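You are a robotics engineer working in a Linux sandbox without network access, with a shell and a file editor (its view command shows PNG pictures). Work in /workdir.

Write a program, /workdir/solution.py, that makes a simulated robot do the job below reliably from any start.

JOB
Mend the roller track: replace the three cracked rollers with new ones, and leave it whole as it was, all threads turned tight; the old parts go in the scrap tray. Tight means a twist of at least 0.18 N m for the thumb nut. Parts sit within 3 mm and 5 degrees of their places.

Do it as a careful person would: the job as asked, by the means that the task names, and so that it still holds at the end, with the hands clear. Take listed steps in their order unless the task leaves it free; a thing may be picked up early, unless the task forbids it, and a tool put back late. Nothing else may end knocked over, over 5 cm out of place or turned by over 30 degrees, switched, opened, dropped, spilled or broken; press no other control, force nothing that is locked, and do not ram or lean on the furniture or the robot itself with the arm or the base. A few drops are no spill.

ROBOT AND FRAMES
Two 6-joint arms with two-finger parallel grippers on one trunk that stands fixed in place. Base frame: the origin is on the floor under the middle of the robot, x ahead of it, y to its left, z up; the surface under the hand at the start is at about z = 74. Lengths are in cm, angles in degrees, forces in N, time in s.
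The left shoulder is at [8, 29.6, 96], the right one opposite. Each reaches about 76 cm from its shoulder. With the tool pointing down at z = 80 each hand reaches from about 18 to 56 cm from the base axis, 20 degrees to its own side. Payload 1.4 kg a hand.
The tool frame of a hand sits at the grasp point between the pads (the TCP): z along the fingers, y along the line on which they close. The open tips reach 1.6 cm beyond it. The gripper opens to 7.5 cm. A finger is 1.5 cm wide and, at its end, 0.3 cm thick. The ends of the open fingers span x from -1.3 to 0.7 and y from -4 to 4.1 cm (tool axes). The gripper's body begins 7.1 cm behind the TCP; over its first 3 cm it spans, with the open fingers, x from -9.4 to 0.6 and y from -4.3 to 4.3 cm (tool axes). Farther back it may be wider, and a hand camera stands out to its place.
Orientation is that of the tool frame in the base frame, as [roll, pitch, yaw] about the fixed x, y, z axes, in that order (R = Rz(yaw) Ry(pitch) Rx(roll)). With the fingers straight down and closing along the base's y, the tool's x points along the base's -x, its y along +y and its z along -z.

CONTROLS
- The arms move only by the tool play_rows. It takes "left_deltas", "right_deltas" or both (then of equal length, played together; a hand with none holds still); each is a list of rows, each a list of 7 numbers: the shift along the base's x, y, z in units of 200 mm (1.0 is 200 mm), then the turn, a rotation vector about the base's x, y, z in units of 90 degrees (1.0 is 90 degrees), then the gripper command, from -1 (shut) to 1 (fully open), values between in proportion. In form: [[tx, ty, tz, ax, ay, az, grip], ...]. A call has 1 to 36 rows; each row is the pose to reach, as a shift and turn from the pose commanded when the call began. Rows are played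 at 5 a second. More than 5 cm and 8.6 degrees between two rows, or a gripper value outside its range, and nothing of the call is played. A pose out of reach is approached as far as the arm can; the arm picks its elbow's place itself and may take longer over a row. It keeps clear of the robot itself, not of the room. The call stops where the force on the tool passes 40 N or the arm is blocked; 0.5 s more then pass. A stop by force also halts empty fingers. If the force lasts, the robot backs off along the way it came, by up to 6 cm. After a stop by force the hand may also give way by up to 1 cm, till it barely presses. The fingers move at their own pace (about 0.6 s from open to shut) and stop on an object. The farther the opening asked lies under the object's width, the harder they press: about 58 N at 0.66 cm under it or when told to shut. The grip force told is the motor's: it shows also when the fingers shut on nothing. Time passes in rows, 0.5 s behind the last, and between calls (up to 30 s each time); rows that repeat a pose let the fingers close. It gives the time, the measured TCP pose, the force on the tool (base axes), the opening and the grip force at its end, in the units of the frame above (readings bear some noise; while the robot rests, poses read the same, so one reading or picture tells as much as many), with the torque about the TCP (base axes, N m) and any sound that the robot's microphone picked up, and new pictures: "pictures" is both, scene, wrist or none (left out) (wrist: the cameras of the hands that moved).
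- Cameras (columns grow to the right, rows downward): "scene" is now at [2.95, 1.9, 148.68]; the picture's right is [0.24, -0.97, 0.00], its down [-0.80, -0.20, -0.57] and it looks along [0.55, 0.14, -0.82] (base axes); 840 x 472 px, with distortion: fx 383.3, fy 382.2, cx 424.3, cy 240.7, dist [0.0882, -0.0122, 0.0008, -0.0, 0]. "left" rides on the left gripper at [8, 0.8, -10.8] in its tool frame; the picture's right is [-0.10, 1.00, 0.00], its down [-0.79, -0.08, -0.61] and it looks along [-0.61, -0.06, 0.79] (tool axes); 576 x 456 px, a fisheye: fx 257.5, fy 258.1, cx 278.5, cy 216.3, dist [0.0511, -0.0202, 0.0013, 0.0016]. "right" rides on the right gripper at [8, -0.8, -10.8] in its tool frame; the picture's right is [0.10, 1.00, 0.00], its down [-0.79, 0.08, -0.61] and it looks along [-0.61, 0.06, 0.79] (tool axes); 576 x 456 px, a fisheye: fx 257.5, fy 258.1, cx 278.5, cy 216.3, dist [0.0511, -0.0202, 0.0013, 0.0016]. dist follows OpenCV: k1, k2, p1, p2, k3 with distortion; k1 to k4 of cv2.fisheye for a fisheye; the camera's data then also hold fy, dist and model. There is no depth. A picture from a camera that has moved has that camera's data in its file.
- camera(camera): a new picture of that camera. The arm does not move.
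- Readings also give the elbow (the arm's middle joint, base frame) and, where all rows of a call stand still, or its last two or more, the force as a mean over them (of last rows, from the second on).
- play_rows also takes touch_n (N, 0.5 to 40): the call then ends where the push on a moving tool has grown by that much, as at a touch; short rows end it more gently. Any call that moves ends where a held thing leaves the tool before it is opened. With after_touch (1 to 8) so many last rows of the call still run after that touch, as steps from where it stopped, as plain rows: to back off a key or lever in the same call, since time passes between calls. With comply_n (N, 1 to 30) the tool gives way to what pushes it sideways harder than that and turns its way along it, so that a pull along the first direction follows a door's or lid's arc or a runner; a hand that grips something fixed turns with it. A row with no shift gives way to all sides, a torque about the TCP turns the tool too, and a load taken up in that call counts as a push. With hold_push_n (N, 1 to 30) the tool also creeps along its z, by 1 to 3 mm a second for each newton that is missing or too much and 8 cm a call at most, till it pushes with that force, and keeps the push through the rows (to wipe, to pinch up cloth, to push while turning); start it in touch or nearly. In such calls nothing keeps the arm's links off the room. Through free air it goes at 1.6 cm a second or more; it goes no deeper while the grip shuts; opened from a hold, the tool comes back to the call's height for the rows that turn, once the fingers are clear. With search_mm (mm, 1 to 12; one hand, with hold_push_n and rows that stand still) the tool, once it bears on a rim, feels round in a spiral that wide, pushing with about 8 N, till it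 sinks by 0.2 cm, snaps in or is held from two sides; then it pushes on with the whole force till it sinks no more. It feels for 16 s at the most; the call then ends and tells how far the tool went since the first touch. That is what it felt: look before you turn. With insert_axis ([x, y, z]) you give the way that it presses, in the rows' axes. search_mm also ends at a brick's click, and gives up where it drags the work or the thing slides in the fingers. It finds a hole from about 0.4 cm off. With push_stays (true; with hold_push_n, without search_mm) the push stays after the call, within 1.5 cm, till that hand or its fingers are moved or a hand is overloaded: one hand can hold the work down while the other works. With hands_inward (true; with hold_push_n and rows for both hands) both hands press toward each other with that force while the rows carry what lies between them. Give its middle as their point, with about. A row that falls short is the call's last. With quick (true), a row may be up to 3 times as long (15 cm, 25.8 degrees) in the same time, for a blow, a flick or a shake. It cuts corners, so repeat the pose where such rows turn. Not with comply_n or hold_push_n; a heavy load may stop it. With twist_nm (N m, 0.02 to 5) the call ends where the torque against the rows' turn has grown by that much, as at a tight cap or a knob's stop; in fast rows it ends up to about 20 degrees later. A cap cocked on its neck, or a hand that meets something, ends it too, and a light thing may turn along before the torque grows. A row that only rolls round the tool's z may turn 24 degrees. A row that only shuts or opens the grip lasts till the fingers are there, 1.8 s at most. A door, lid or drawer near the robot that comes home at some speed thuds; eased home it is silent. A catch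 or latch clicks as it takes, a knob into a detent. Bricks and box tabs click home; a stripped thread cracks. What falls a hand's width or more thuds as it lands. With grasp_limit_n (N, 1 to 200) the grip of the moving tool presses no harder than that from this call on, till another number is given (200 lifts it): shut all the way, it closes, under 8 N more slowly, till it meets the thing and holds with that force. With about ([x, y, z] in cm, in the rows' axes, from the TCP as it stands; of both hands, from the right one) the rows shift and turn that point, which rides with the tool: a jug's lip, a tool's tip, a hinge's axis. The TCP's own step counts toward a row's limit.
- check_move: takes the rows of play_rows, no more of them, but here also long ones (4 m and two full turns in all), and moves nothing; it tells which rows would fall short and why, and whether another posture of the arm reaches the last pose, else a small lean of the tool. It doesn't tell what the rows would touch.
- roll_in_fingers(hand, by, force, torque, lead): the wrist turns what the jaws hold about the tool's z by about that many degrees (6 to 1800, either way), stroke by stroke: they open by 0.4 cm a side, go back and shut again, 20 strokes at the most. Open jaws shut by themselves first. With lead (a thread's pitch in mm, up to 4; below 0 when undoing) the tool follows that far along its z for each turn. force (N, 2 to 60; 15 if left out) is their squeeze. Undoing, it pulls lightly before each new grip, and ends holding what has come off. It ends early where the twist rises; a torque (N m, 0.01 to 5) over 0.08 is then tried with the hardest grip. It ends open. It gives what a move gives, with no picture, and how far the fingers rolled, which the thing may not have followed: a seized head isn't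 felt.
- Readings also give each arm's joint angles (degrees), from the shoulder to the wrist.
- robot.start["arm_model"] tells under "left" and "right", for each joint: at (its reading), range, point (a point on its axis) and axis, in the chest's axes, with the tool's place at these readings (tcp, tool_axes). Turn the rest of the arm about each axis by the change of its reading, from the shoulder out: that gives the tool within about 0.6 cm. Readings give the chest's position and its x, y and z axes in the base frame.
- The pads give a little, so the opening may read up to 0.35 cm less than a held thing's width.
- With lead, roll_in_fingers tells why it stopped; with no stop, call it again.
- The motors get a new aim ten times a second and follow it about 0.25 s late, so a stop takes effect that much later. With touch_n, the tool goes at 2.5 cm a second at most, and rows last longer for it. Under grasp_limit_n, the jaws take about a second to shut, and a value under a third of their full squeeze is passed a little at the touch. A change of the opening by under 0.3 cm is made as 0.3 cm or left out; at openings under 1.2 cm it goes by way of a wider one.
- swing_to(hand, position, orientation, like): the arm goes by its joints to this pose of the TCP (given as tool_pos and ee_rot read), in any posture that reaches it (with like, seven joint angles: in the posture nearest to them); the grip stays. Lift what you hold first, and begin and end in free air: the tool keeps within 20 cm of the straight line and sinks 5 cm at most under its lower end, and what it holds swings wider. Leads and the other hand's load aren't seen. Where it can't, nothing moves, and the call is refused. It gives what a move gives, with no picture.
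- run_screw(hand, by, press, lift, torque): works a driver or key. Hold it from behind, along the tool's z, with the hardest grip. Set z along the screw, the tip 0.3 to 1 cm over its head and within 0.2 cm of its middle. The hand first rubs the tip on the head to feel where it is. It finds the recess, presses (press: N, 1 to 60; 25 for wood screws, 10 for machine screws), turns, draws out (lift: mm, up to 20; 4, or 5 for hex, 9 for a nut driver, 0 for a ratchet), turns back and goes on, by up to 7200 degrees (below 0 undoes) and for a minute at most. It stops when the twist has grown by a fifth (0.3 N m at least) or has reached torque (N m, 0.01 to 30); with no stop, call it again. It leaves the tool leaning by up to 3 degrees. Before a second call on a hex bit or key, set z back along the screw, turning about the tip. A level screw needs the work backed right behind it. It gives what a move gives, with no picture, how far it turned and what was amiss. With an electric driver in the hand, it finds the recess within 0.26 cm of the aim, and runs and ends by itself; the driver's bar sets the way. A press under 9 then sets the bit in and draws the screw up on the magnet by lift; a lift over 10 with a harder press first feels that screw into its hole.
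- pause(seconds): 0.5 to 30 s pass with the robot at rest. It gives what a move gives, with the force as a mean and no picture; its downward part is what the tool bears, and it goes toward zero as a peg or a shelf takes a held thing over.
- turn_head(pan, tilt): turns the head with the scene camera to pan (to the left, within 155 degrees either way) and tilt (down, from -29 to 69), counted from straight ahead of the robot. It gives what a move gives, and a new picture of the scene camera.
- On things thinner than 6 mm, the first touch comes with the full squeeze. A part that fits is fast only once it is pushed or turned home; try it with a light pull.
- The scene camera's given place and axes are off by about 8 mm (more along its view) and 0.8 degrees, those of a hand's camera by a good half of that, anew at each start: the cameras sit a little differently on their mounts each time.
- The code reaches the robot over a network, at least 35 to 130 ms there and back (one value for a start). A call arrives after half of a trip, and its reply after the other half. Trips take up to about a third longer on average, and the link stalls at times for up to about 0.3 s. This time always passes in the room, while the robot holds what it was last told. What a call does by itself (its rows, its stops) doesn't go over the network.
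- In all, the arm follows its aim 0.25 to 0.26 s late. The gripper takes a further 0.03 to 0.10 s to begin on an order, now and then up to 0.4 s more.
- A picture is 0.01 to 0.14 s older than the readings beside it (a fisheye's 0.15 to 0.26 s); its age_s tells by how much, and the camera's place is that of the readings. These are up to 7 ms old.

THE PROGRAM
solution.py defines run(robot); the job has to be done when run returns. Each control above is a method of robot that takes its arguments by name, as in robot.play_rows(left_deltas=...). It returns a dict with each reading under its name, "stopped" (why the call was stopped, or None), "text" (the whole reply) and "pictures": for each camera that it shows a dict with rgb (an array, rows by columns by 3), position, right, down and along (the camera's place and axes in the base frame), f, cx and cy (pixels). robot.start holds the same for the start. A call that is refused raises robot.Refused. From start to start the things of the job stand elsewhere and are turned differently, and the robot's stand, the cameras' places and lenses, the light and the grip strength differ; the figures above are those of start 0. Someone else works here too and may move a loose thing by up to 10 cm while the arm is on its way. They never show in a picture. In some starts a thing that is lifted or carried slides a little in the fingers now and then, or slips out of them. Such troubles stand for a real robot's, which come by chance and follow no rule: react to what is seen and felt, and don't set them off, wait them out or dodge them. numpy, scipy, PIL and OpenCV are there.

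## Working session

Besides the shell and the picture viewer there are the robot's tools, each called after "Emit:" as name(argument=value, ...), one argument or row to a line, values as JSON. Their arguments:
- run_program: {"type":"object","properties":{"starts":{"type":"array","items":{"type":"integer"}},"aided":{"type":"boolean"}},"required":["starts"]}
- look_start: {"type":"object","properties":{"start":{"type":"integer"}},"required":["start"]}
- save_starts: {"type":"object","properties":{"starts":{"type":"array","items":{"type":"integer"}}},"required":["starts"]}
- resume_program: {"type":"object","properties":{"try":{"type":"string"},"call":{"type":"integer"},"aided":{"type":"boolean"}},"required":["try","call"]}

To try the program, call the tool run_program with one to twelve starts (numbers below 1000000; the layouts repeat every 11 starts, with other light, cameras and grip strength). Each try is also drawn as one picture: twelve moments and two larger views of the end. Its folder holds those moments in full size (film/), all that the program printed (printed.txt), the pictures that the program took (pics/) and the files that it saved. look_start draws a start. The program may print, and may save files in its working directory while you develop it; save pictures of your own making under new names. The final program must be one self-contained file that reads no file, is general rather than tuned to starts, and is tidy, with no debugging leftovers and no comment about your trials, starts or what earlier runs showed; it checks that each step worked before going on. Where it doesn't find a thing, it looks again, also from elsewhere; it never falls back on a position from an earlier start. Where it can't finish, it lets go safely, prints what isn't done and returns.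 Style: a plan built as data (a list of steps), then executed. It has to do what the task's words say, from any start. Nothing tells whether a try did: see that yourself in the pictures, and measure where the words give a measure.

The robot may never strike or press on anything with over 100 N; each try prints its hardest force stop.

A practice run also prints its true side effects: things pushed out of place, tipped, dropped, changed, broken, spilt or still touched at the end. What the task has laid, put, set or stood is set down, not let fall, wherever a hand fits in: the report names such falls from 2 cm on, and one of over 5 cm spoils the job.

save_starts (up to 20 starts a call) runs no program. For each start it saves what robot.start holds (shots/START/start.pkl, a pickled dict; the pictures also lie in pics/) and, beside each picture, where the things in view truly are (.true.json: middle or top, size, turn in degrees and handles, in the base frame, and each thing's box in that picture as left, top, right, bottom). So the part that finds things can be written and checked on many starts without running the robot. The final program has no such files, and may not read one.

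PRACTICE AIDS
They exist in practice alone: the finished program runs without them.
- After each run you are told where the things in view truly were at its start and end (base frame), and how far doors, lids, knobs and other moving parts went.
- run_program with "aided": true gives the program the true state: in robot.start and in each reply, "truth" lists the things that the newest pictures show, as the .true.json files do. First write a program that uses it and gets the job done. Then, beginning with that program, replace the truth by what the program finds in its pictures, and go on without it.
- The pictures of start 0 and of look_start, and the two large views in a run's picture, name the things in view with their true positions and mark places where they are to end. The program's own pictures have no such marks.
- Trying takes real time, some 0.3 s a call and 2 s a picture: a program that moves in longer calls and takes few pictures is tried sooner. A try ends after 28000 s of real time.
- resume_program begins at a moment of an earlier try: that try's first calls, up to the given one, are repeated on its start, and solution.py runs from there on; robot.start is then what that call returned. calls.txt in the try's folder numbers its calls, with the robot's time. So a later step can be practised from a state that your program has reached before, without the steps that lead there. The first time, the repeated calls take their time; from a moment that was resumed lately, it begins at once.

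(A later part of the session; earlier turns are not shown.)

```bash
cd /workdir; ./lg 028 | tail -n +5
```

```text
[122 292s] lowered guide bar [ 0.03 -0.27 0.16 -0.43 -0.18 -0.24] [-0.3 -0.3 1.4]
[127 298s] spot guide bar [(1.0, 1.0, 255, ([35.29, 16.98, 74.89, -0.17, -0.46, 4.1 ]), (0.1))] 1
[127 298s] crowding 0
[133 305s] take guide bar [ 0.03 0.1 -0.03 -0.37 -0.11 -0.09]
[138 312s] !! ['left hand out of reach, approached as far as the arm can: row 18 (row 18: joint 4 at its end (1 is at the shoulder); short by 0.5 cm and 0.0 degrees)']
[139 313s] !! ['left hand out of reach, approached as far as the arm can: row 2 (row 2: joint 4 at its end (1 is at the shoulder); short by 0.7 cm and 1.0 degrees)']
[140 314s] !! ['left hand out of reach, approached as far as the arm can: row 2 (row 2: joint 4 at its end (1 is at the shoulder); short by 0.7 cm and 1.0 degrees)']
[141 315s] !! ['left hand out of reach, approached as far as the arm can: row 2 (row 2: joint 4 at its end (1 is at the shoulder); short by 0.4 cm and 1.0 degrees)']
[144 317s] !! ['left hand out of reach, approached as far as the arm can: row 1 (row 1: joint 4 at its end (1 is at the shoulder); short by 0.6 cm and 0.0 degrees)']
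[145 318s] !! ['left hand out of reach, approached as far as the arm can: row 1 (row 1: joint 4 at its end (1 is at the shoulder); short by 1.6 cm and 1.0 degrees)']
[146 318s] !! ['left hand out of reach, approached as far as the arm can: row 1 (row 1: joint 4 at its end (1 is at the shoulder); short by 2.4 cm and 1.0 degrees)']
[147 319s] !! ['left hand out of reach, approached as far as the arm can: row 1 (row 1: joint 4 at its end (1 is at the shoulder); short by 2.7 cm and 1.0 degrees)']
[148 320s] !! ['left hand out of reach, approached as far as the arm can: row 1 (row 1: joint 4 at its end (1 is at the shoulder); short by 1.6 cm and 2.0 degrees)']
[149 320s] !! ['left hand out of reach, approached as far as the arm can: row 1 (row 1: joint 4 at its end (1 is at the shoulder); short by 2.2 cm and 2.0 degrees)']
[150 321s] !! ['left hand out of reach, approached as far as the arm can: row 1 (row 1: joint 4 at its end (1 is at the shoulder); short by 1.5 cm and 2.0 degrees)']
[151 322s] !! ['left hand out of reach, approached as far as the arm can: row 1 (row 1: joint 4 at its end (1 is at the shoulder); short by 1.7 cm and 2.0 degrees)']
[152 323s] !! ['left hand out of reach, approached as far as the arm can: row 1 (row 1: joint 4 at its end (1 is at the shoulder); short by 1.4 cm and 2.0 degrees)']
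[153 324s] !! ['left hand out of reach, approached as far as the arm can: row 1 (row 1: joint 4 at its end (1 is at the shoulder); short by 1.6 cm and 2.0 degrees)']
[154 324s] !! ['left hand out of reach, approached as far as the arm can: row 1 (row 1: joint 4 at its end (1 is at the shoulder); short by 1.4 cm and 2.0 degrees)']
[155 325s] !! ['left hand out of reach, approached as far as the arm can: row 1 (row 1: joint 4 at its end (1 is at the shoulder); short by 1.4 cm and 2.0 degrees)']
[155 325s] lowered guide bar [ 0.4 -0.54 2.33 0.2 2.11 0.89] [-0.5 -0.4 0.1]
[160 335s] track in scene (0.9537354548886008, 734)
[160 335s] truth [([39.8, 26.4, 75.8], -82.0, 10), ([64.1, 19.8, 79.4], -86.0, 0)]
[162 342s] spot guide bar [(0.93, 0.87, 99, ([39.61, 26.4 , 80.88, -8.61, 89.72, 4.63]), (1.5))] 6
[162 342s] crowding 0
[175 362s] take guide bar [ 0. -0.06 0.05 -0.06 -0.06 -0. ]
[176 363s] TROUBLE tip the guide bar is not between the fingers [('tip', 1724), ('find', 1054), ('take', 1092)]
[181 372s] track in scene (0.956563762191172, 738)
[183 378s] sits sound roller 7.8 0.91 103 0.28
[185 382s] sits sound roller -2.6 0.95 94 0.25
[185 382s] sits sound roller -7.8 0.92 106 0.17
[185 382s] STEP take off the near guide bar
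[187 388s] spot guide bar [(0.95, 0.74, 238, ([39.8 , 26.5 , 76.21, -2.49, -0.43, 8.38]), (0.4))] 10
[187 388s] crowding 0
[195 399s] take guide bar [-0. -0.09 -0.06 0.35 -0.07 -0.06]
[203 412s] lowered guide bar [ 0.05 -0.1 0.22 -0.29 -0.11 0.1 ] [0. 0. 2.4]
[206 415s] STEP scrap cracked roller 1
[208 421s] sits cracked roller 13.0 0.99 110 0.06
[216 431s] take cracked roller [ 0.02 0.04 -0.11 0.18 0.06 -0.08]
[220 436s] draw [ 9.16 12.91 3.96] [ 0.4 0.5 -0.4]
[222 439s] draw [ 8.84 12.93 3.93] [-0.7 1. 0.2]
[224 442s] draw [ 7.82 12.93 3.69] [-0.8 0. -0.5]
[226 445s] draw [ 6.33 12.99 3.7 ] [-0.2 0.9 -0.8]
[230 453s] spot scrap tray [(0.92, 0.9, 214, ([58.39, -8.07, 75.79, -1. , 0.58, 0.77]), (0.5))] 1
[230 453s] tray 00000000000000000000000000000000000000000000000000000000000000000
[230 453s] lane -3.9
[234 463s] lowered cracked roller [-0.01 0.14 0.28 -0.23 -0.29 -0.02] [-0.8 0.4 1.3]
[236 465s] STEP fit a sound roller as number 1
[238 473s] spot sound roller [(0.83, 0.74, 200, ([48.66, 41.23, 76.26, -0.01, -0.12, -4.89]), (0.4))] 1
[238 473s] crowding 0
[248 486s] take sound roller [ 0.02 -0.06 0.01 -0.13 -0.3 -0.06]
[252 488s] slid sound roller [ 0. 0. 0.02 0.06 -0.08 -0.06]
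[259 501s] before [ 7.15 13.08 4.56] [0.08 8.29 0.05]
[262 506s] pushed [ 8.53 13. 4.11] [-0.3 -1. -0.7]
[264 509s] down [ 8.99 13. 3.99] [ 0.07 8.48 -0.01] [-2.1 0.7 -0.2]
[266 512s] down [ 9.16 12.92 3.99] [-0.21 3.91 -0.02] [-0.4 -0.1 -0.2]
[268 516s] down [ 8.95 12.89 4.22] [-0.1 -0.91 -0.19] [-1. 0. 0.5]
[272 521s] sits sound roller 13.0 0.95 104 0.14
[272 521s] STEP scrap cracked roller 3
[274 524s] sits cracked roller 2.6 0.99 110 0.04
[280 532s] take cracked roller [ 0.03 0.07 0.05 -0. -0.06 -0.21]
[284 536s] draw [9.19 2.53 3.98] [ 0.7 -0.9 -0.3]
[286 540s] draw [8.83 2.71 3.95] [-0.9 0. -0.1]
[288 542s] draw [7.6 2.7 3.57] [ 1.5 0.2 -1.5]
[290 546s] draw [6.26 2.78 3.75] [ 0.7 0. -0.5]
[294 552s] spot scrap tray [(0.97, 0.95, 224, ([58.34, -8.1 , 75.88, -1.04, 0.9 , 0.11]), (0.1))] 1
[294 552s] tray 02999999999999999999900000000000000000000000000000000000000000000
[294 552s] lane 3.1
[298 562s] lowered cracked roller [ 0.1 -0.11 0.21 -0.09 -0.32 -0.08] [ 0.1 -1.8 1.8]
[300 565s] STEP fit a sound roller as number 3
[302 572s] spot sound roller [(0.88, 0.84, 214, ([49.16, 46.46, 76.28, -0.01, -0.24, -4.93]), (0.2))] 1
[302 572s] crowding 0
[310 582s] take sound roller [ 0.06 -0.01 -0.02 -0.02 0.03 0.15]
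[314 585s] slid sound roller [ 0.07 0.01 -0.06 -0.03 0.07 0.09]
[321 598s] before [7.18 2.7 4.56] [-0.01 8.34 0.12]
[324 604s] pushed [8.61 2.58 4.08] [ 0. -0.5 -1.4]
[326 607s] down [9.1 2.63 3.98] [0.11 8.44 0.03] [-0.6 0.6 0.3]
[328 610s] down [9.09 2.56 3.99] [ 0.2 4.1 -0.09] [-0.3 -0.5 -0.5]
[330 614s] down [8.82 2.57 4.22] [-0.17 -0.81 -0.16] [ 0.3 0.2 -0.2]
[334 619s] sits sound roller 2.6 0.92 102 0.09
[334 619s] STEP scrap cracked roller 6
[336 623s] sits cracked roller -13.0 0.84 93 0.1
[342 630s] take cracked roller [ 0.03 -0.02 0.09 -0.31 -0.01 -0.2 ]
[346 635s] draw [ 9.01 -13.05 3.97] [ 0.6 -0.3 -0.4]
[348 638s] draw [ 8.81 -13. 3.97] [ 0.4 -0.1 -0.2]
[350 641s] draw [ 7.97 -13.01 3.96] [ 1.9 -1.9 -1. ]
[352 644s] draw [ 6.4 -13. 3.93] [ 1. -0.4 -0.7]
[356 649s] spot scrap tray [(0.97, 0.95, 220, ([58.17, -7.62, 75.83, -0.96, 1.16, -1.46]), (0.5))] 1
[356 649s] tray 89999999999999999990000000000000009999999999999999960000000000000
[356 649s] lane -1.3
[360 659s] lowered cracked roller [ 0.03 -0.12 0.18 -0.1 -0.34 -0.01] [ 0.2 -0.2 1.6]
[362 662s] STEP fit a sound roller as number 6
[365 670s] spot sound roller [(0.9, 0.86, 217, ([49.66, 51.7 , 76.31, -0.03, -0.49, -4.82]), (0.3))] 1
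[365 670s] crowding 0
[371 678s] take sound roller [ 0. 0. 0.05 0.08 0.3 -0.32]
[375 680s] slid sound roller [ 0.02 -0.02 0.02 0.13 0.33 -0.41]
[382 696s] before [ 7.29 -12.96 4.62] [-0.14 8.1 0.04]
[385 701s] pushed [ 8.63 -13.08 4. ] [ 1.2 -0.3 -0.9]
[387 704s] down [ 8.95 -13.08 4. ] [ 0.08 8.56 -0.32] [-0.6 1.4 -0.5]
[389 708s] down [ 9.05 -13.05 3.99] [ 0.19 4.35 -0.2 ] [-0.6 -0.7 -1.2]
[391 711s] down [ 8.98 -12.96 4.21] [-0.45 -0.52 0.01] [-0.4 0.5 0.2]
[395 716s] sits sound roller -13.0 0.96 110 0.16
[395 716s] STEP check the rollers
[397 720s] sits sound roller 7.8 0.91 103 0.19
[397 720s] sits sound roller 13.0 0.97 86 0.16
[397 720s] sits sound roller 2.6 0.93 88 0.1
[399 724s] sits sound roller -2.6 0.94 86 0.15
[399 724s] sits sound roller -7.8 0.94 107 0.11
[399 724s] sits sound roller -13.0 0.94 95 0.13
[399 724s] STEP put the guide bar back
[401 730s] spot guide bar [(1.0, 1.0, 244, ([36.65, 17.33, 74.95, -0.11, -0.04, 3.87]), (0.1))] 1
[401 730s] crowding 0
[409 740s] take guide bar [-0.1 -0.08 -0.02 -0.07 0.17 -0.14]
[413 743s] slid guide bar [ 0.02 -0.05 -0.02 -0.25 0.16 -0.14]
[421 763s] bar rubbed [-0.05 0.03 2.48] [ 0. -0.4 -1.1]
[423 765s] bar pressed [-0.03 0.11 1.98 0.04 0.4 -0.18] [ 0.3 0.2 -0.7]
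[425 768s] held unseen guide bar 0.78 0.0 75
[427 772s] bar down 0 [ 0.04 0.56 0.09 -0.41 -0.48 0.07] [0. 0.4 1.7]
[431 777s] sits guide bar 0.0 0.99 120 0.09
[431 777s] STEP start the thumb nut
[433 780s] spot thumb nut [] 0
[439 798s] spot thumb nut [] 0
[441 802s] spot thumb nut [(1.0, 1.0, 26, ([55.23, 21.07, 74.75, -0. , -0. , 0. ]), (1.9))] 1
[441 802s] crowding 5
[446 819s] unseen thumb nut 1.0 1.0 11
[446 819s] TROUBLE start the thumb nut the thumb nut is not where it was [('start_nut', 1346), ('take', 1084), ('draw_clear', 1066), ('steer', 996), ('<lambda>', 1066), (
[451 829s] track in scene (0.9808101040404557, 734)
[453 835s] sits sound roller 7.8 0.97 66 0.24
[453 835s] sits sound roller 13.0 0.99 52 0.2
[453 835s] sits sound roller 2.6 0.96 52 0.19
[455 839s] sits sound roller -2.6 0.98 56 0.25
[455 839s] sits sound roller -7.8 1.0 69 0.2
[455 839s] sits sound roller -13.0 0.94 53 0.16
[455 839s] STEP start the thumb nut
[456 842s] !! ['left hand out of reach, approached as far as the arm can: row 10 (row 10: joint 4 at its end (1 is at the shoulder); short by 0.4 cm and 1.0 degrees)']
[457 843s] !! ['left hand out of reach, approached as far as the arm can: row 1 (row 1: joint 4 at its end (1 is at the shoulder); short by 0.7 cm and 2.0 degrees)']
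[458 844s] !! ['left hand out of reach, approached as far as the arm can: row 2 (row 2: joint 4 at its end (1 is at the shoulder); short by 1.1 cm and 2.0 degrees)']
[459 845s] !! ['left hand out of reach, approached as far as the arm can: row 2 (row 2: joint 4 at its end (1 is at the shoulder); short by 0.6 cm and 1.0 degrees)']
[461 846s] spot thumb nut [] 0
[467 865s] spot thumb nut [(0.97, 0.92, 28, ([53.7 , 20.79, 74.75, 0. , -0. , 0. ]), (1.1))] 1
[467 865s] crowding 5
[470 873s] !! ['left hand out of reach, approached as far as the arm can: row 27 (row 27: joint 4 at its end (1 is at the shoulder); short by 0.1 cm and 3.0 degrees)']
[471 874s] !! ['left hand out of reach, approached as far as the arm can: row 1 (row 1: joint 4 at its end (1 is at the shoulder); short by 0.3 cm and 4.0 degrees)']
[472 875s] !! ['left hand out of reach, approached as far as the arm can: row 1 (row 1: joint 4 at its end (1 is at the shoulder); short by 0.1 cm and 6.0 degrees)']
[472 875s] TROUBLE start the thumb nut row 1 steps farther than a row can; nothing moved [('start_nut', 1346), ('take', 1084), ('draw_clear', 1066), ('steer', 1000), ('tr
[475 878s] !! ['left hand out of reach, approached as far as the arm can: row 2 (row 2: joint 4 at its end (1 is at the shoulder); short by 0.8 cm and 0.0 degrees)']
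[476 878s] !! ['left hand out of reach, approached as far as the arm can: row 1 (row 1: joint 4 at its end (1 is at the shoulder); short by 0.7 cm and 1.0 degrees)']
[478 884s] track in scene (0.9830762214489311, 737)
[480 890s] sits sound roller 7.8 1.0 68 0.23
[480 890s] sits sound roller 13.0 0.96 53 0.21
[480 890s] sits sound roller 2.6 0.98 53 0.19
[482 894s] sits sound roller -2.6 0.96 53 0.23
[482 894s] sits sound roller -7.8 1.0 68 0.19
[482 894s] sits sound roller -13.0 0.97 54 0.16
[482 894s] STEP start the thumb nut
[483 896s] !! ['left hand out of reach, approached as far as the arm can: row 6 (row 6: joint 4 at its end (1 is at the shoulder); short by 0.7 cm and 2.0 degrees)']
[484 897s] !! ['left hand out of reach, approached as far as the arm can: row 1 (row 1: joint 4 at its end (1 is at the shoulder); short by 0.3 cm and 2.0 degrees)']
[485 898s] !! ['left hand out of reach, approached as far as the arm can: row 1 (row 1: joint 4 at its end (1 is at the shoulder); short by 0.9 cm and 1.0 degrees)']
[486 898s] !! ['left hand out of reach, approached as far as the arm can: row 1 (row 1: joint 4 at its end (1 is at the shoulder); short by 0.4 cm and 2.0 degrees)']
[487 899s] !! ['left hand out of reach, approached as far as the arm can: row 1 (row 1: joint 4 at its end (1 is at the shoulder); short by 0.6 cm and 1.0 degrees)']
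[488 900s] !! ['left hand out of reach, approached as far as the arm can: row 1 (row 1: joint 4 at its end (1 is at the shoulder); short by 0.4 cm and 2.0 degrees)']
[489 901s] !! ['left hand out of reach, approached as far as the arm can: row 1 (row 1: joint 4 at its end (1 is at the shoulder); short by 0.7 cm and 1.0 degrees)']
[490 902s] !! ['left hand out of reach, approached as far as the arm can: row 1 (row 1: joint 4 at its end (1 is at the shoulder); short by 0.6 cm and 1.0 degrees)']
[491 902s] !! ['left hand out of reach, approached as far as the arm can: row 1 (row 1: joint 4 at its end (1 is at the shoulder); short by 0.6 cm and 1.0 degrees)']
[492 903s] !! ['left hand out of reach, approached as far as the arm can: row 1 (row 1: joint 4 at its end (1 is at the shoulder); short by 0.6 cm and 1.0 degrees)']
[493 903s] spot thumb nut [] 0
[499 922s] spot thumb nut [(1.0, 1.0, 27, ([54. , 21. , 74.75, -0. , -0. , 0. ]), (1.3))] 2
[499 922s] crowding 3
[502 930s] !! ['left hand out of reach, approached as far as the arm can: row 26 (row 26: joint 4 at its end (1 is at the shoulder); short by 0.1 cm and 3.0 degrees)']
[503 930s] !! ['left hand out of reach, approached as far as the arm can: row 1 (row 1: joint 4 at its end (1 is at the shoulder); short by 0.2 cm and 4.0 degrees)']
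[504 931s] !! ['left hand out of reach, approached as far as the arm can: row 1 (row 1: joint 4 at its end (1 is at the shoulder); short by 0.3 cm and 6.0 degrees)']
[504 931s] TROUBLE start the thumb nut row 1 steps farther than a row can; nothing moved [('start_nut', 1346), ('take', 1084), ('draw_clear', 1066), ('steer', 1000), ('tr
[507 934s] !! ['left hand out of reach, approached as far as the arm can: row 2 (row 2: joint 4 at its end (1 is at the shoulder); short by 0.6 cm and 0.0 degrees)']
[508 935s] !! ['left hand out of reach, approached as far as the arm can: row 1 (row 1: joint 4 at its end (1 is at the shoulder); short by 0.8 cm and 0.0 degrees)']
[510 940s] track in scene (0.9843894774035574, 738)
[512 946s] sits sound roller 7.8 0.96 65 0.24
[512 946s] sits sound roller 13.0 0.99 54 0.18
[512 946s] sits sound roller 2.6 0.96 53 0.19
[514 950s] sits sound roller -2.6 0.99 54 0.23
[514 950s] sits sound roller -7.8 1.0 68 0.2
[514 950s] sits sound roller -13.0 0.97 54 0.16
[514 950s] STEP start the thumb nut
[515 952s] !! ['left hand out of reach, approached as far as the arm can: row 6 (row 6: joint 4 at its end (1 is at the shoulder); short by 0.7 cm and 2.0 degrees)']
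[516 953s] !! ['left hand out of reach, approached as far as the arm can: row 1 (row 1: joint 4 at its end (1 is at the shoulder); short by 0.7 cm and 3.0 degrees)']
[517 954s] !! ['left hand out of reach, approached as far as the arm can: row 1 (row 1: joint 4 at its end (1 is at the shoulder); short by 1.3 cm and 1.0 degrees)']
[518 955s] !! ['left hand out of reach, approached as far as the arm can: row 1 (row 1: joint 4 at its end (1 is at the shoulder); short by 0.7 cm and 3.0 degrees)']
[519 956s] !! ['left hand out of reach, approached as far as the arm can: row 1 (row 1: joint 4 at its end (1 is at the shoulder); short by 1.0 cm and 1.0 degrees)']
[520 956s] !! ['left hand out of reach, approached as far as the arm can: row 1 (row 1: joint 4 at its end (1 is at the shoulder); short by 0.6 cm and 2.0 degrees)']
[521 957s] !! ['left hand out of reach, approached as far as the arm can: row 1 (row 1: joint 4 at its end (1 is at the shoulder); short by 0.8 cm and 1.0 degrees)']
[522 958s] !! ['left hand out of reach, approached as far as the arm can: row 1 (row 1: joint 4 at its end (1 is at the shoulder); short by 0.7 cm and 1.0 degrees)']
[523 959s] !! ['left hand out of reach, approached as far as the arm can: row 1 (row 1: joint 4 at its end (1 is at the shoulder); short by 0.7 cm and 1.0 degrees)']
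[524 959s] !! ['left hand out of reach, approached as far as the arm can: row 1 (row 1: joint 4 at its end (1 is at the shoulder); short by 0.8 cm and 1.0 degrees)']
[525 959s] spot thumb nut [] 0
[529 971s] spot thumb nut [] 0
[533 984s] spot thumb nut [] 0
[534 987s] !! ['left hand out of reach, approached as far as the arm can: row 6 (row 6: joint 4 at its end (1 is at the shoulder); short by 1.0 cm and 0.0 degrees)']
[535 988s] !! ['left hand out of reach, approached as far as the arm can: row 1 (row 1: joint 4 at its end (1 is at the shoulder); short by 1.3 cm and 2.0 degrees)']
[536 988s] !! ['left hand out of reach, approached as far as the arm can: row 1 (row 1: joint 4 at its end (1 is at the shoulder); short by 0.6 cm and 0.0 degrees)']
[537 989s] !! ['left hand out of reach, approached as far as the arm can: row 1 (row 1: joint 4 at its end (1 is at the shoulder); short by 0.8 cm and 1.0 degrees)']
[538 990s] !! ['left hand out of reach, approached as far as the arm can: row 2 (row 2: joint 4 at its end (1 is at the shoulder); short by 0.6 cm and 1.0 degrees)']
[539 991s] !! ['left hand out of reach, approached as far as the arm can: row 1 (row 1: joint 4 at its end (1 is at the shoulder); short by 0.9 cm and 0.0 degrees)']
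[540 991s] !! ['left hand out of reach, approached as far as the arm can: row 1 (row 1: joint 4 at its end (1 is at the shoulder); short by 0.5 cm and 1.0 degrees)']
[541 992s] !! ['left hand out of reach, approached as far as the arm can: row 1 (row 1: joint 4 at its end (1 is at the shoulder); short by 0.4 cm and 1.0 degrees)']
[542 993s] !! ['left hand out of reach, approached as far as the arm can: row 1 (row 1: joint 4 at its end (1 is at the shoulder); short by 0.4 cm and 1.0 degrees)']
[543 993s] spot thumb nut [(0.77, 0.77, 61, ([38.36, 18.2 , 74.75, 0. , -0. , 0. ]), (19.4))] 1
[543 993s] crowding 0
[547 1001s] unseen thumb nut 0.42 0.4 19
[547 1001s] TROUBLE start the thumb nut the thumb nut is not where it was [('start_nut', 1346), ('take', 1087), ('steer', 996), ('<lambda>', 1087), ('see', 862)]
[552 1011s] track in scene (0.9814988765908416, 735)
[554 1017s] sits sound roller 7.8 0.98 67 0.22
[554 1017s] sits sound roller 13.0 0.98 55 0.21
[554 1017s] sits sound roller 2.6 1.0 55 0.23
[556 1021s] sits sound roller -2.6 0.93 54 0.21
[556 1021s] sits sound roller -7.8 0.98 67 0.16
[556 1021s] sits sound roller -13.0 0.9 51 0.17
[556 1021s] STEP start the thumb nut
[558 1027s] spot thumb nut [] 0
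[562 1039s] spot thumb nut [] 0
[566 1051s] spot thumb nut [] 0
[568 1055s] spot thumb nut [] 0
[569 1058s] !! ['left hand out of reach, approached as far as the arm can: row 8 (row 8: joint 4 at its end (1 is at the shoulder); short by 0.8 cm and 2.0 degrees)']
[570 1059s] !! ['left hand out of reach, approached as far as the arm can: row 1 (row 1: joint 4 at its end (1 is at the shoulder); short by 1.0 cm and 3.0 degrees)']
[571 1060s] !! ['left hand out of reach, approached as far as the arm can: row 1 (row 1: joint 4 at its end (1 is at the shoulder); short by 1.3 cm and 2.0 degrees)']
[572 1060s] !! ['left hand out of reach, approached as far as the arm can: row 1 (row 1: joint 4 at its end (1 is at the shoulder); short by 0.7 cm and 1.0 degrees)']
[573 1061s] !! ['left hand out of reach, approached as far as the arm can: row 1 (row 1: joint 4 at its end (1 is at the shoulder); short by 0.8 cm and 1.0 degrees)']
[574 1062s] !! ['left hand out of reach, approached as far as the arm can: row 1 (row 1: joint 4 at its end (1 is at the shoulder); short by 0.4 cm and 1.0 degrees)']
[575 1063s] !! ['left hand out of reach, approached as far as the arm can: row 1 (row 1: joint 4 at its end (1 is at the shoulder); short by 0.5 cm and 1.0 degrees)']
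[576 1064s] !! ['left hand out of reach, approached as far as the arm can: row 1 (row 1: joint 4 at its end (1 is at the shoulder); short by 0.6 cm and 0.0 degrees)']
[577 1064s] !! ['left hand out of reach, approached as far as the arm can: row 1 (row 1: joint 4 at its end (1 is at the shoulder); short by 0.5 cm and 1.0 degrees)']
[578 1065s] !! ['left hand out of reach, approached as far as the arm can: row 1 (row 1: joint 4 at its end (1 is at the shoulder); short by 0.4 cm and 1.0 degrees)']
[579 1066s] !! ['left hand out of reach, approached as far as the arm can: row 1 (row 1: joint 4 at its end (1 is at the shoulder); short by 0.3 cm and 1.0 degrees)']
[580 1066s] spot thumb nut [(0.75, 0.67, 60, ([38.35, 18.19, 74.75, 0. , -0. , 0. ]), (19.3))] 1
[580 1066s] crowding 0
[584 1074s] unseen thumb nut 0.44 0.36 25
[584 1074s] TROUBLE start the thumb nut the thumb nut is not where it was [('start_nut', 1346), ('take', 1087), ('steer', 996), ('<lambda>', 1087), ('see', 862)]
[589 1084s] track in scene (0.9808797000918501, 734)
[591 1090s] sits sound roller 7.8 0.97 66 0.21
[591 1090s] sits sound roller 13.0 0.95 54 0.16
[591 1090s] sits sound roller 2.6 0.92 52 0.18
[593 1094s] sits sound roller -2.6 0.97 56 0.2
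[593 1094s] sits sound roller -7.8 0.98 68 0.18
[593 1094s] sits sound roller -13.0 1.0 57 0.15
[593 1094s] STEP start the thumb nut
[595 1100s] spot thumb nut [] 0
[599 1112s] spot thumb nut [] 0
[603 1124s] spot thumb nut [] 0
[605 1129s] spot thumb nut [(1.0, 1.0, 26, ([53.99, 20.95, 74.75, -0. , -0. , 0. ]), (1.3))] 2
[605 1129s] crowding 3
[608 1137s] !! ['left hand out of reach, approached as far as the arm can: row 27 (row 27: joint 4 at its end (1 is at the shoulder); short by 0.2 cm and 4.0 degrees)']
[609 1137s] !! ['left hand out of reach, approached as far as the arm can: row 1 (row 1: joint 4 at its end (1 is at the shoulder); short by 0.2 cm and 6.0 degrees)']
[609 1137s] TROUBLE start the thumb nut row 1 steps farther than a row can; nothing moved [('start_nut', 1346), ('take', 1084), ('draw_clear', 1066), ('steer', 1000), ('t
[612 1140s] !! ['left hand out of reach, approached as far as the arm can: row 2 (row 2: joint 4 at its end (1 is at the shoulder); short by 0.8 cm and 0.0 degrees)']
[613 1141s] !! ['left hand out of reach, approached as far as the arm can: row 1 (row 1: joint 4 at its end (1 is at the shoulder); short by 0.9 cm and 0.0 degrees)']
[614 1147s] END
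```

```bash
cd /workdir; ls; wc -l src/*.py; cat build.py; cat harness.py; cat src/a_geometry.py
```

```text
base.py
build.py
dev.py
ed.py
harness.py
kin.py
lg
mont.py
old
pics
runs
shots
solution.py
src
start0
t1.py
t10.py
t2.py
t3.py
t4.py
t5.py
t6.py
t7.py
t8.py
t9.py
tb.py
tmp
x1.py
x2.py
x3.py
x4.py
xlib.py
   81 src/a_geometry.py
  312 src/b_vision.py
  186 src/c_arm.py
  164 src/d_parts.py
  224 src/e_bench.py
  184 src/f_hands.py
  460 src/g_job.py
 1611 total
"""build.py [state=glob] [plan=list] [extra=file] [troubles=n] [recover=1]"""
import sys,glob,base64
a=dict(x.split('=',1) for x in sys.argv[1:])
s=''.join(open(f).read() for f in sorted(glob.glob('src/[a-z]_*.py')))
st=None
if 'state' in a:
    f,=glob.glob(a['state']); print(f); st=base64.b64encode(open(f,'rb').read()).decode()
s+=open('harness.py').read()+f'\nSTATE={st!r}\nPLAN={a.get("plan")}\nTROUBLES={a.get("troubles",8)}\nRECOVER={a.get("recover",0)}\n'+(open(a['extra']).read() if 'extra' in a else '')
compile(s,'solution.py','exec'); open('solution.py','w').write(s)

# ---- development harness
import pickle,io,base64,zlib,traceback,time as _time
np.set_printoptions(precision=2,suppress=True,linewidth=200)
class Proxy:
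    def __init__(s,r,n=0): s._r=r; s.n=n; s.start=r.start; s.Refused=r.Refused; s.t=r.start.get('time',0); s.truth=r.start.get('truth'); s.pics=0
    def __getattr__(s,k):
        f=getattr(s._r,k)
        def g(**kw):
            r=f(**kw); s.n+=1; s.t=r.get('time',s.t)
            if r.get('truth'): s.truth=r['truth']
            for c,p in r['pictures'].items(): p['call']=s.n; p['cam']=c; s.pics+=1
            ex=[l for l in r['text'].split('\n') if l and not l.startswith(('time','left_','right_','chest','head','left joints','right joints','stops so far'))]
            if k=='play_rows' and (r['stopped'] or ex): note('  !!',ex)
            CALLS.append((s.n,k,{a:b for a,b in r.items() if a.startswith('left_') or a=='time'}))
            return r
        return g
JOBS=[];FITS=[];CALLS=[];P=None;LOG=[]
def note(*a,job=None,name=None):
    if job: snapshot(job,name)
    if name=='trouble': a+=([(f.name,f.lineno) for f in traceback.extract_tb(a[2].__traceback__)[1:]],)
    LOG.append(' '.join([f'[{P.n} {P.t:.0f}s]']+[str(np.round(x,2) if isinstance(x,(float,np.ndarray,np.floating)) else x) for x in a])); open('log.txt','a').write(LOG[-1]+'\n')
def _dumps(o):
    class K(pickle.Pickler):
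        def persistent_id(s,x):
            if isinstance(x,Proxy): return 'ROBOT'
            if isinstance(x,type) and globals().get(x.__name__) is x and x.__name__ in ('Job','Arm','Box','Cylinder','Line','Roller','Bar','Nut','Tray','TopView','View'): return x.__name__
    b=io.BytesIO(); K(b,2).dump(o); return b.getvalue()
def _loads(b):
    class U(pickle.Unpickler):
        def persistent_load(s,x): return P if x=='ROBOT' else globals()[x]
    return U(io.BytesIO(b)).load()
_Fit=Fit
class Fit(_Fit):
    def __init__(s,view,shapes,*a,**kw):
        _Fit.__init__(s,view,shapes,*a,**kw)
        if not hasattr(view,'zfree'): view.zfree=zlib.compress(view.free.tobytes(),1)
        FITS.append(dict(call=view.lens.get('call'),cam=view.lens.get('cam'),place=view.place.copy(),free=view.zfree,shapes=shapes,a=a,kw=kw,T=s.T,share=s.share,count=s.count))
def snapshot(job,name):
    import copy
    j=copy.copy(job); j.arm=copy.copy(job.arm); j.arm.view=None; j.idle_arm=copy.copy(job.idle_arm); j.idle_arm.reply={a:b for a,b in job.idle_arm.reply.items() if a not in('pictures','truth')}
    j.arm.reply={a:b for a,b in job.arm.reply.items() if a not in('pictures','truth')}
    if j.ground: j.ground=copy.copy(j.ground); j.ground.maps={'table':np.round(j.ground.maps['table'],1)}; j.ground.points=j.ground.seen=None
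    open(f'state_{P.n}_{name}.pkl','wb').write(zlib.compress(_dumps((j,P.n))))
def restore(b):
    job,n=_loads(zlib.decompress(b))
    g=job.ground
    if g: g.points=np.dstack([np.moveaxis(np.indices(g.SIZE),0,-1)*g.CELL+g.CORNER,np.full(g.SIZE,g.height)])
    for r in job.rollers:
        q=Roller(r.colour); q.seat,q.T,q.in_hand,q.aside=r.seat,r.T,r.in_hand,r.aside; r.__dict__.update(q.__dict__)
    return job,n
_run=run
def run(robot):
    global P,Job,make_plan
    P=Proxy(robot); t0=_time.time()
    try:
        if STATE:
            job,P.n=restore(base64.b64decode(STATE)); J=Job
            if RECOVER: job.get_clear()
            else:
                once=[J.take_stock]
                def skip(self): J.take_stock=once[0]
                J.take_stock=skip
            J.__init__=lambda self,robot: self.__dict__.update(job.__dict__) or JOBS.append(self)
        if PLAN:
            real=make_plan; todo=[PLAN]
            make_plan=lambda job: [(p[0],p[0],p[1:]) for p in todo.pop()] if todo else real(job)
        _run(P); note("END")
        if STATE: snapshot(JOBS[-1],"end")
    except Exception: note(traceback.format_exc()); print(traceback.format_exc()[-600:])
    finally:
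        open('fits.pkl','wb').write(_dumps((FITS,CALLS))); print(f'pics {P.pics} real {_time.time()-t0:.0f}s')
import re
from contextlib import suppress

import cv2
import numpy as np
from scipy.optimize import least_squares
from scipy.spatial.transform import Rotation


# ---------------------------------------------------------------- rigid motions (cm, degrees)

def pose(xyz=(0, 0, 0), turn=(0, 0, 0)):
    """4x4 pose from a place and a rotation vector."""
    T = np.eye(4)
    T[:3, :3] = cv2.Rodrigues(np.radians(np.asarray(turn, float)))[0]
    T[:3, 3] = xyz
    return T


def inv(T):
    out = np.eye(4)
    out[:3, :3] = T[:3, :3].T
    out[:3, 3] = -T[:3, :3].T @ T[:3, 3]
    return out


def apply(T, points):
    return np.asarray(points, float) @ T[:3, :3].T + T[:3, 3]


def turn_of(T):
    return Rotation.from_matrix(T[:3, :3]).as_rotvec(degrees=True)


def twist_of(T):
    return np.r_[T[:3, 3], turn_of(T)]


def yaw_of(T):
    return np.degrees(np.arctan2(-T[0, 1], T[1, 1]))


def flat(x, y, z, yaw=0.0):
    return pose((x, y, z), (0, 0, yaw))


def pitched(angle):
    return pose(turn=(0, angle, 0))


def slope_of(T):
    return np.degrees(np.arccos(np.clip(T[2, 2], -1, 1)))


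def levelled(T, z=None):
    return flat(T[0, 3], T[1, 3], T[2, 3] if z is None else z, yaw_of(T))


def step_between(A, B):
    """Shift and turn, along the axes in which both are given, that take pose A to pose B."""
    return np.r_[B[:3, 3] - A[:3, 3], turn_of(B @ inv(A))]


def stepped(T, step):
    out = pose(turn=step[3:]) @ T
    out[:3, 3] = T[:3, 3] + step[:3]
    return out


def raised(T, by):
    return pose((0, 0, by)) @ T


def unit(v):
    return v / (np.linalg.norm(v, axis=-1, keepdims=True) + 1e-12)


def hand_pose(xyz, yaw=0.0, lean=0.0):
    """Tool pose: fingers down, leant forward by lean, closing across the direction yaw."""
    return flat(*xyz, yaw) @ pitched(180 - lean)
```

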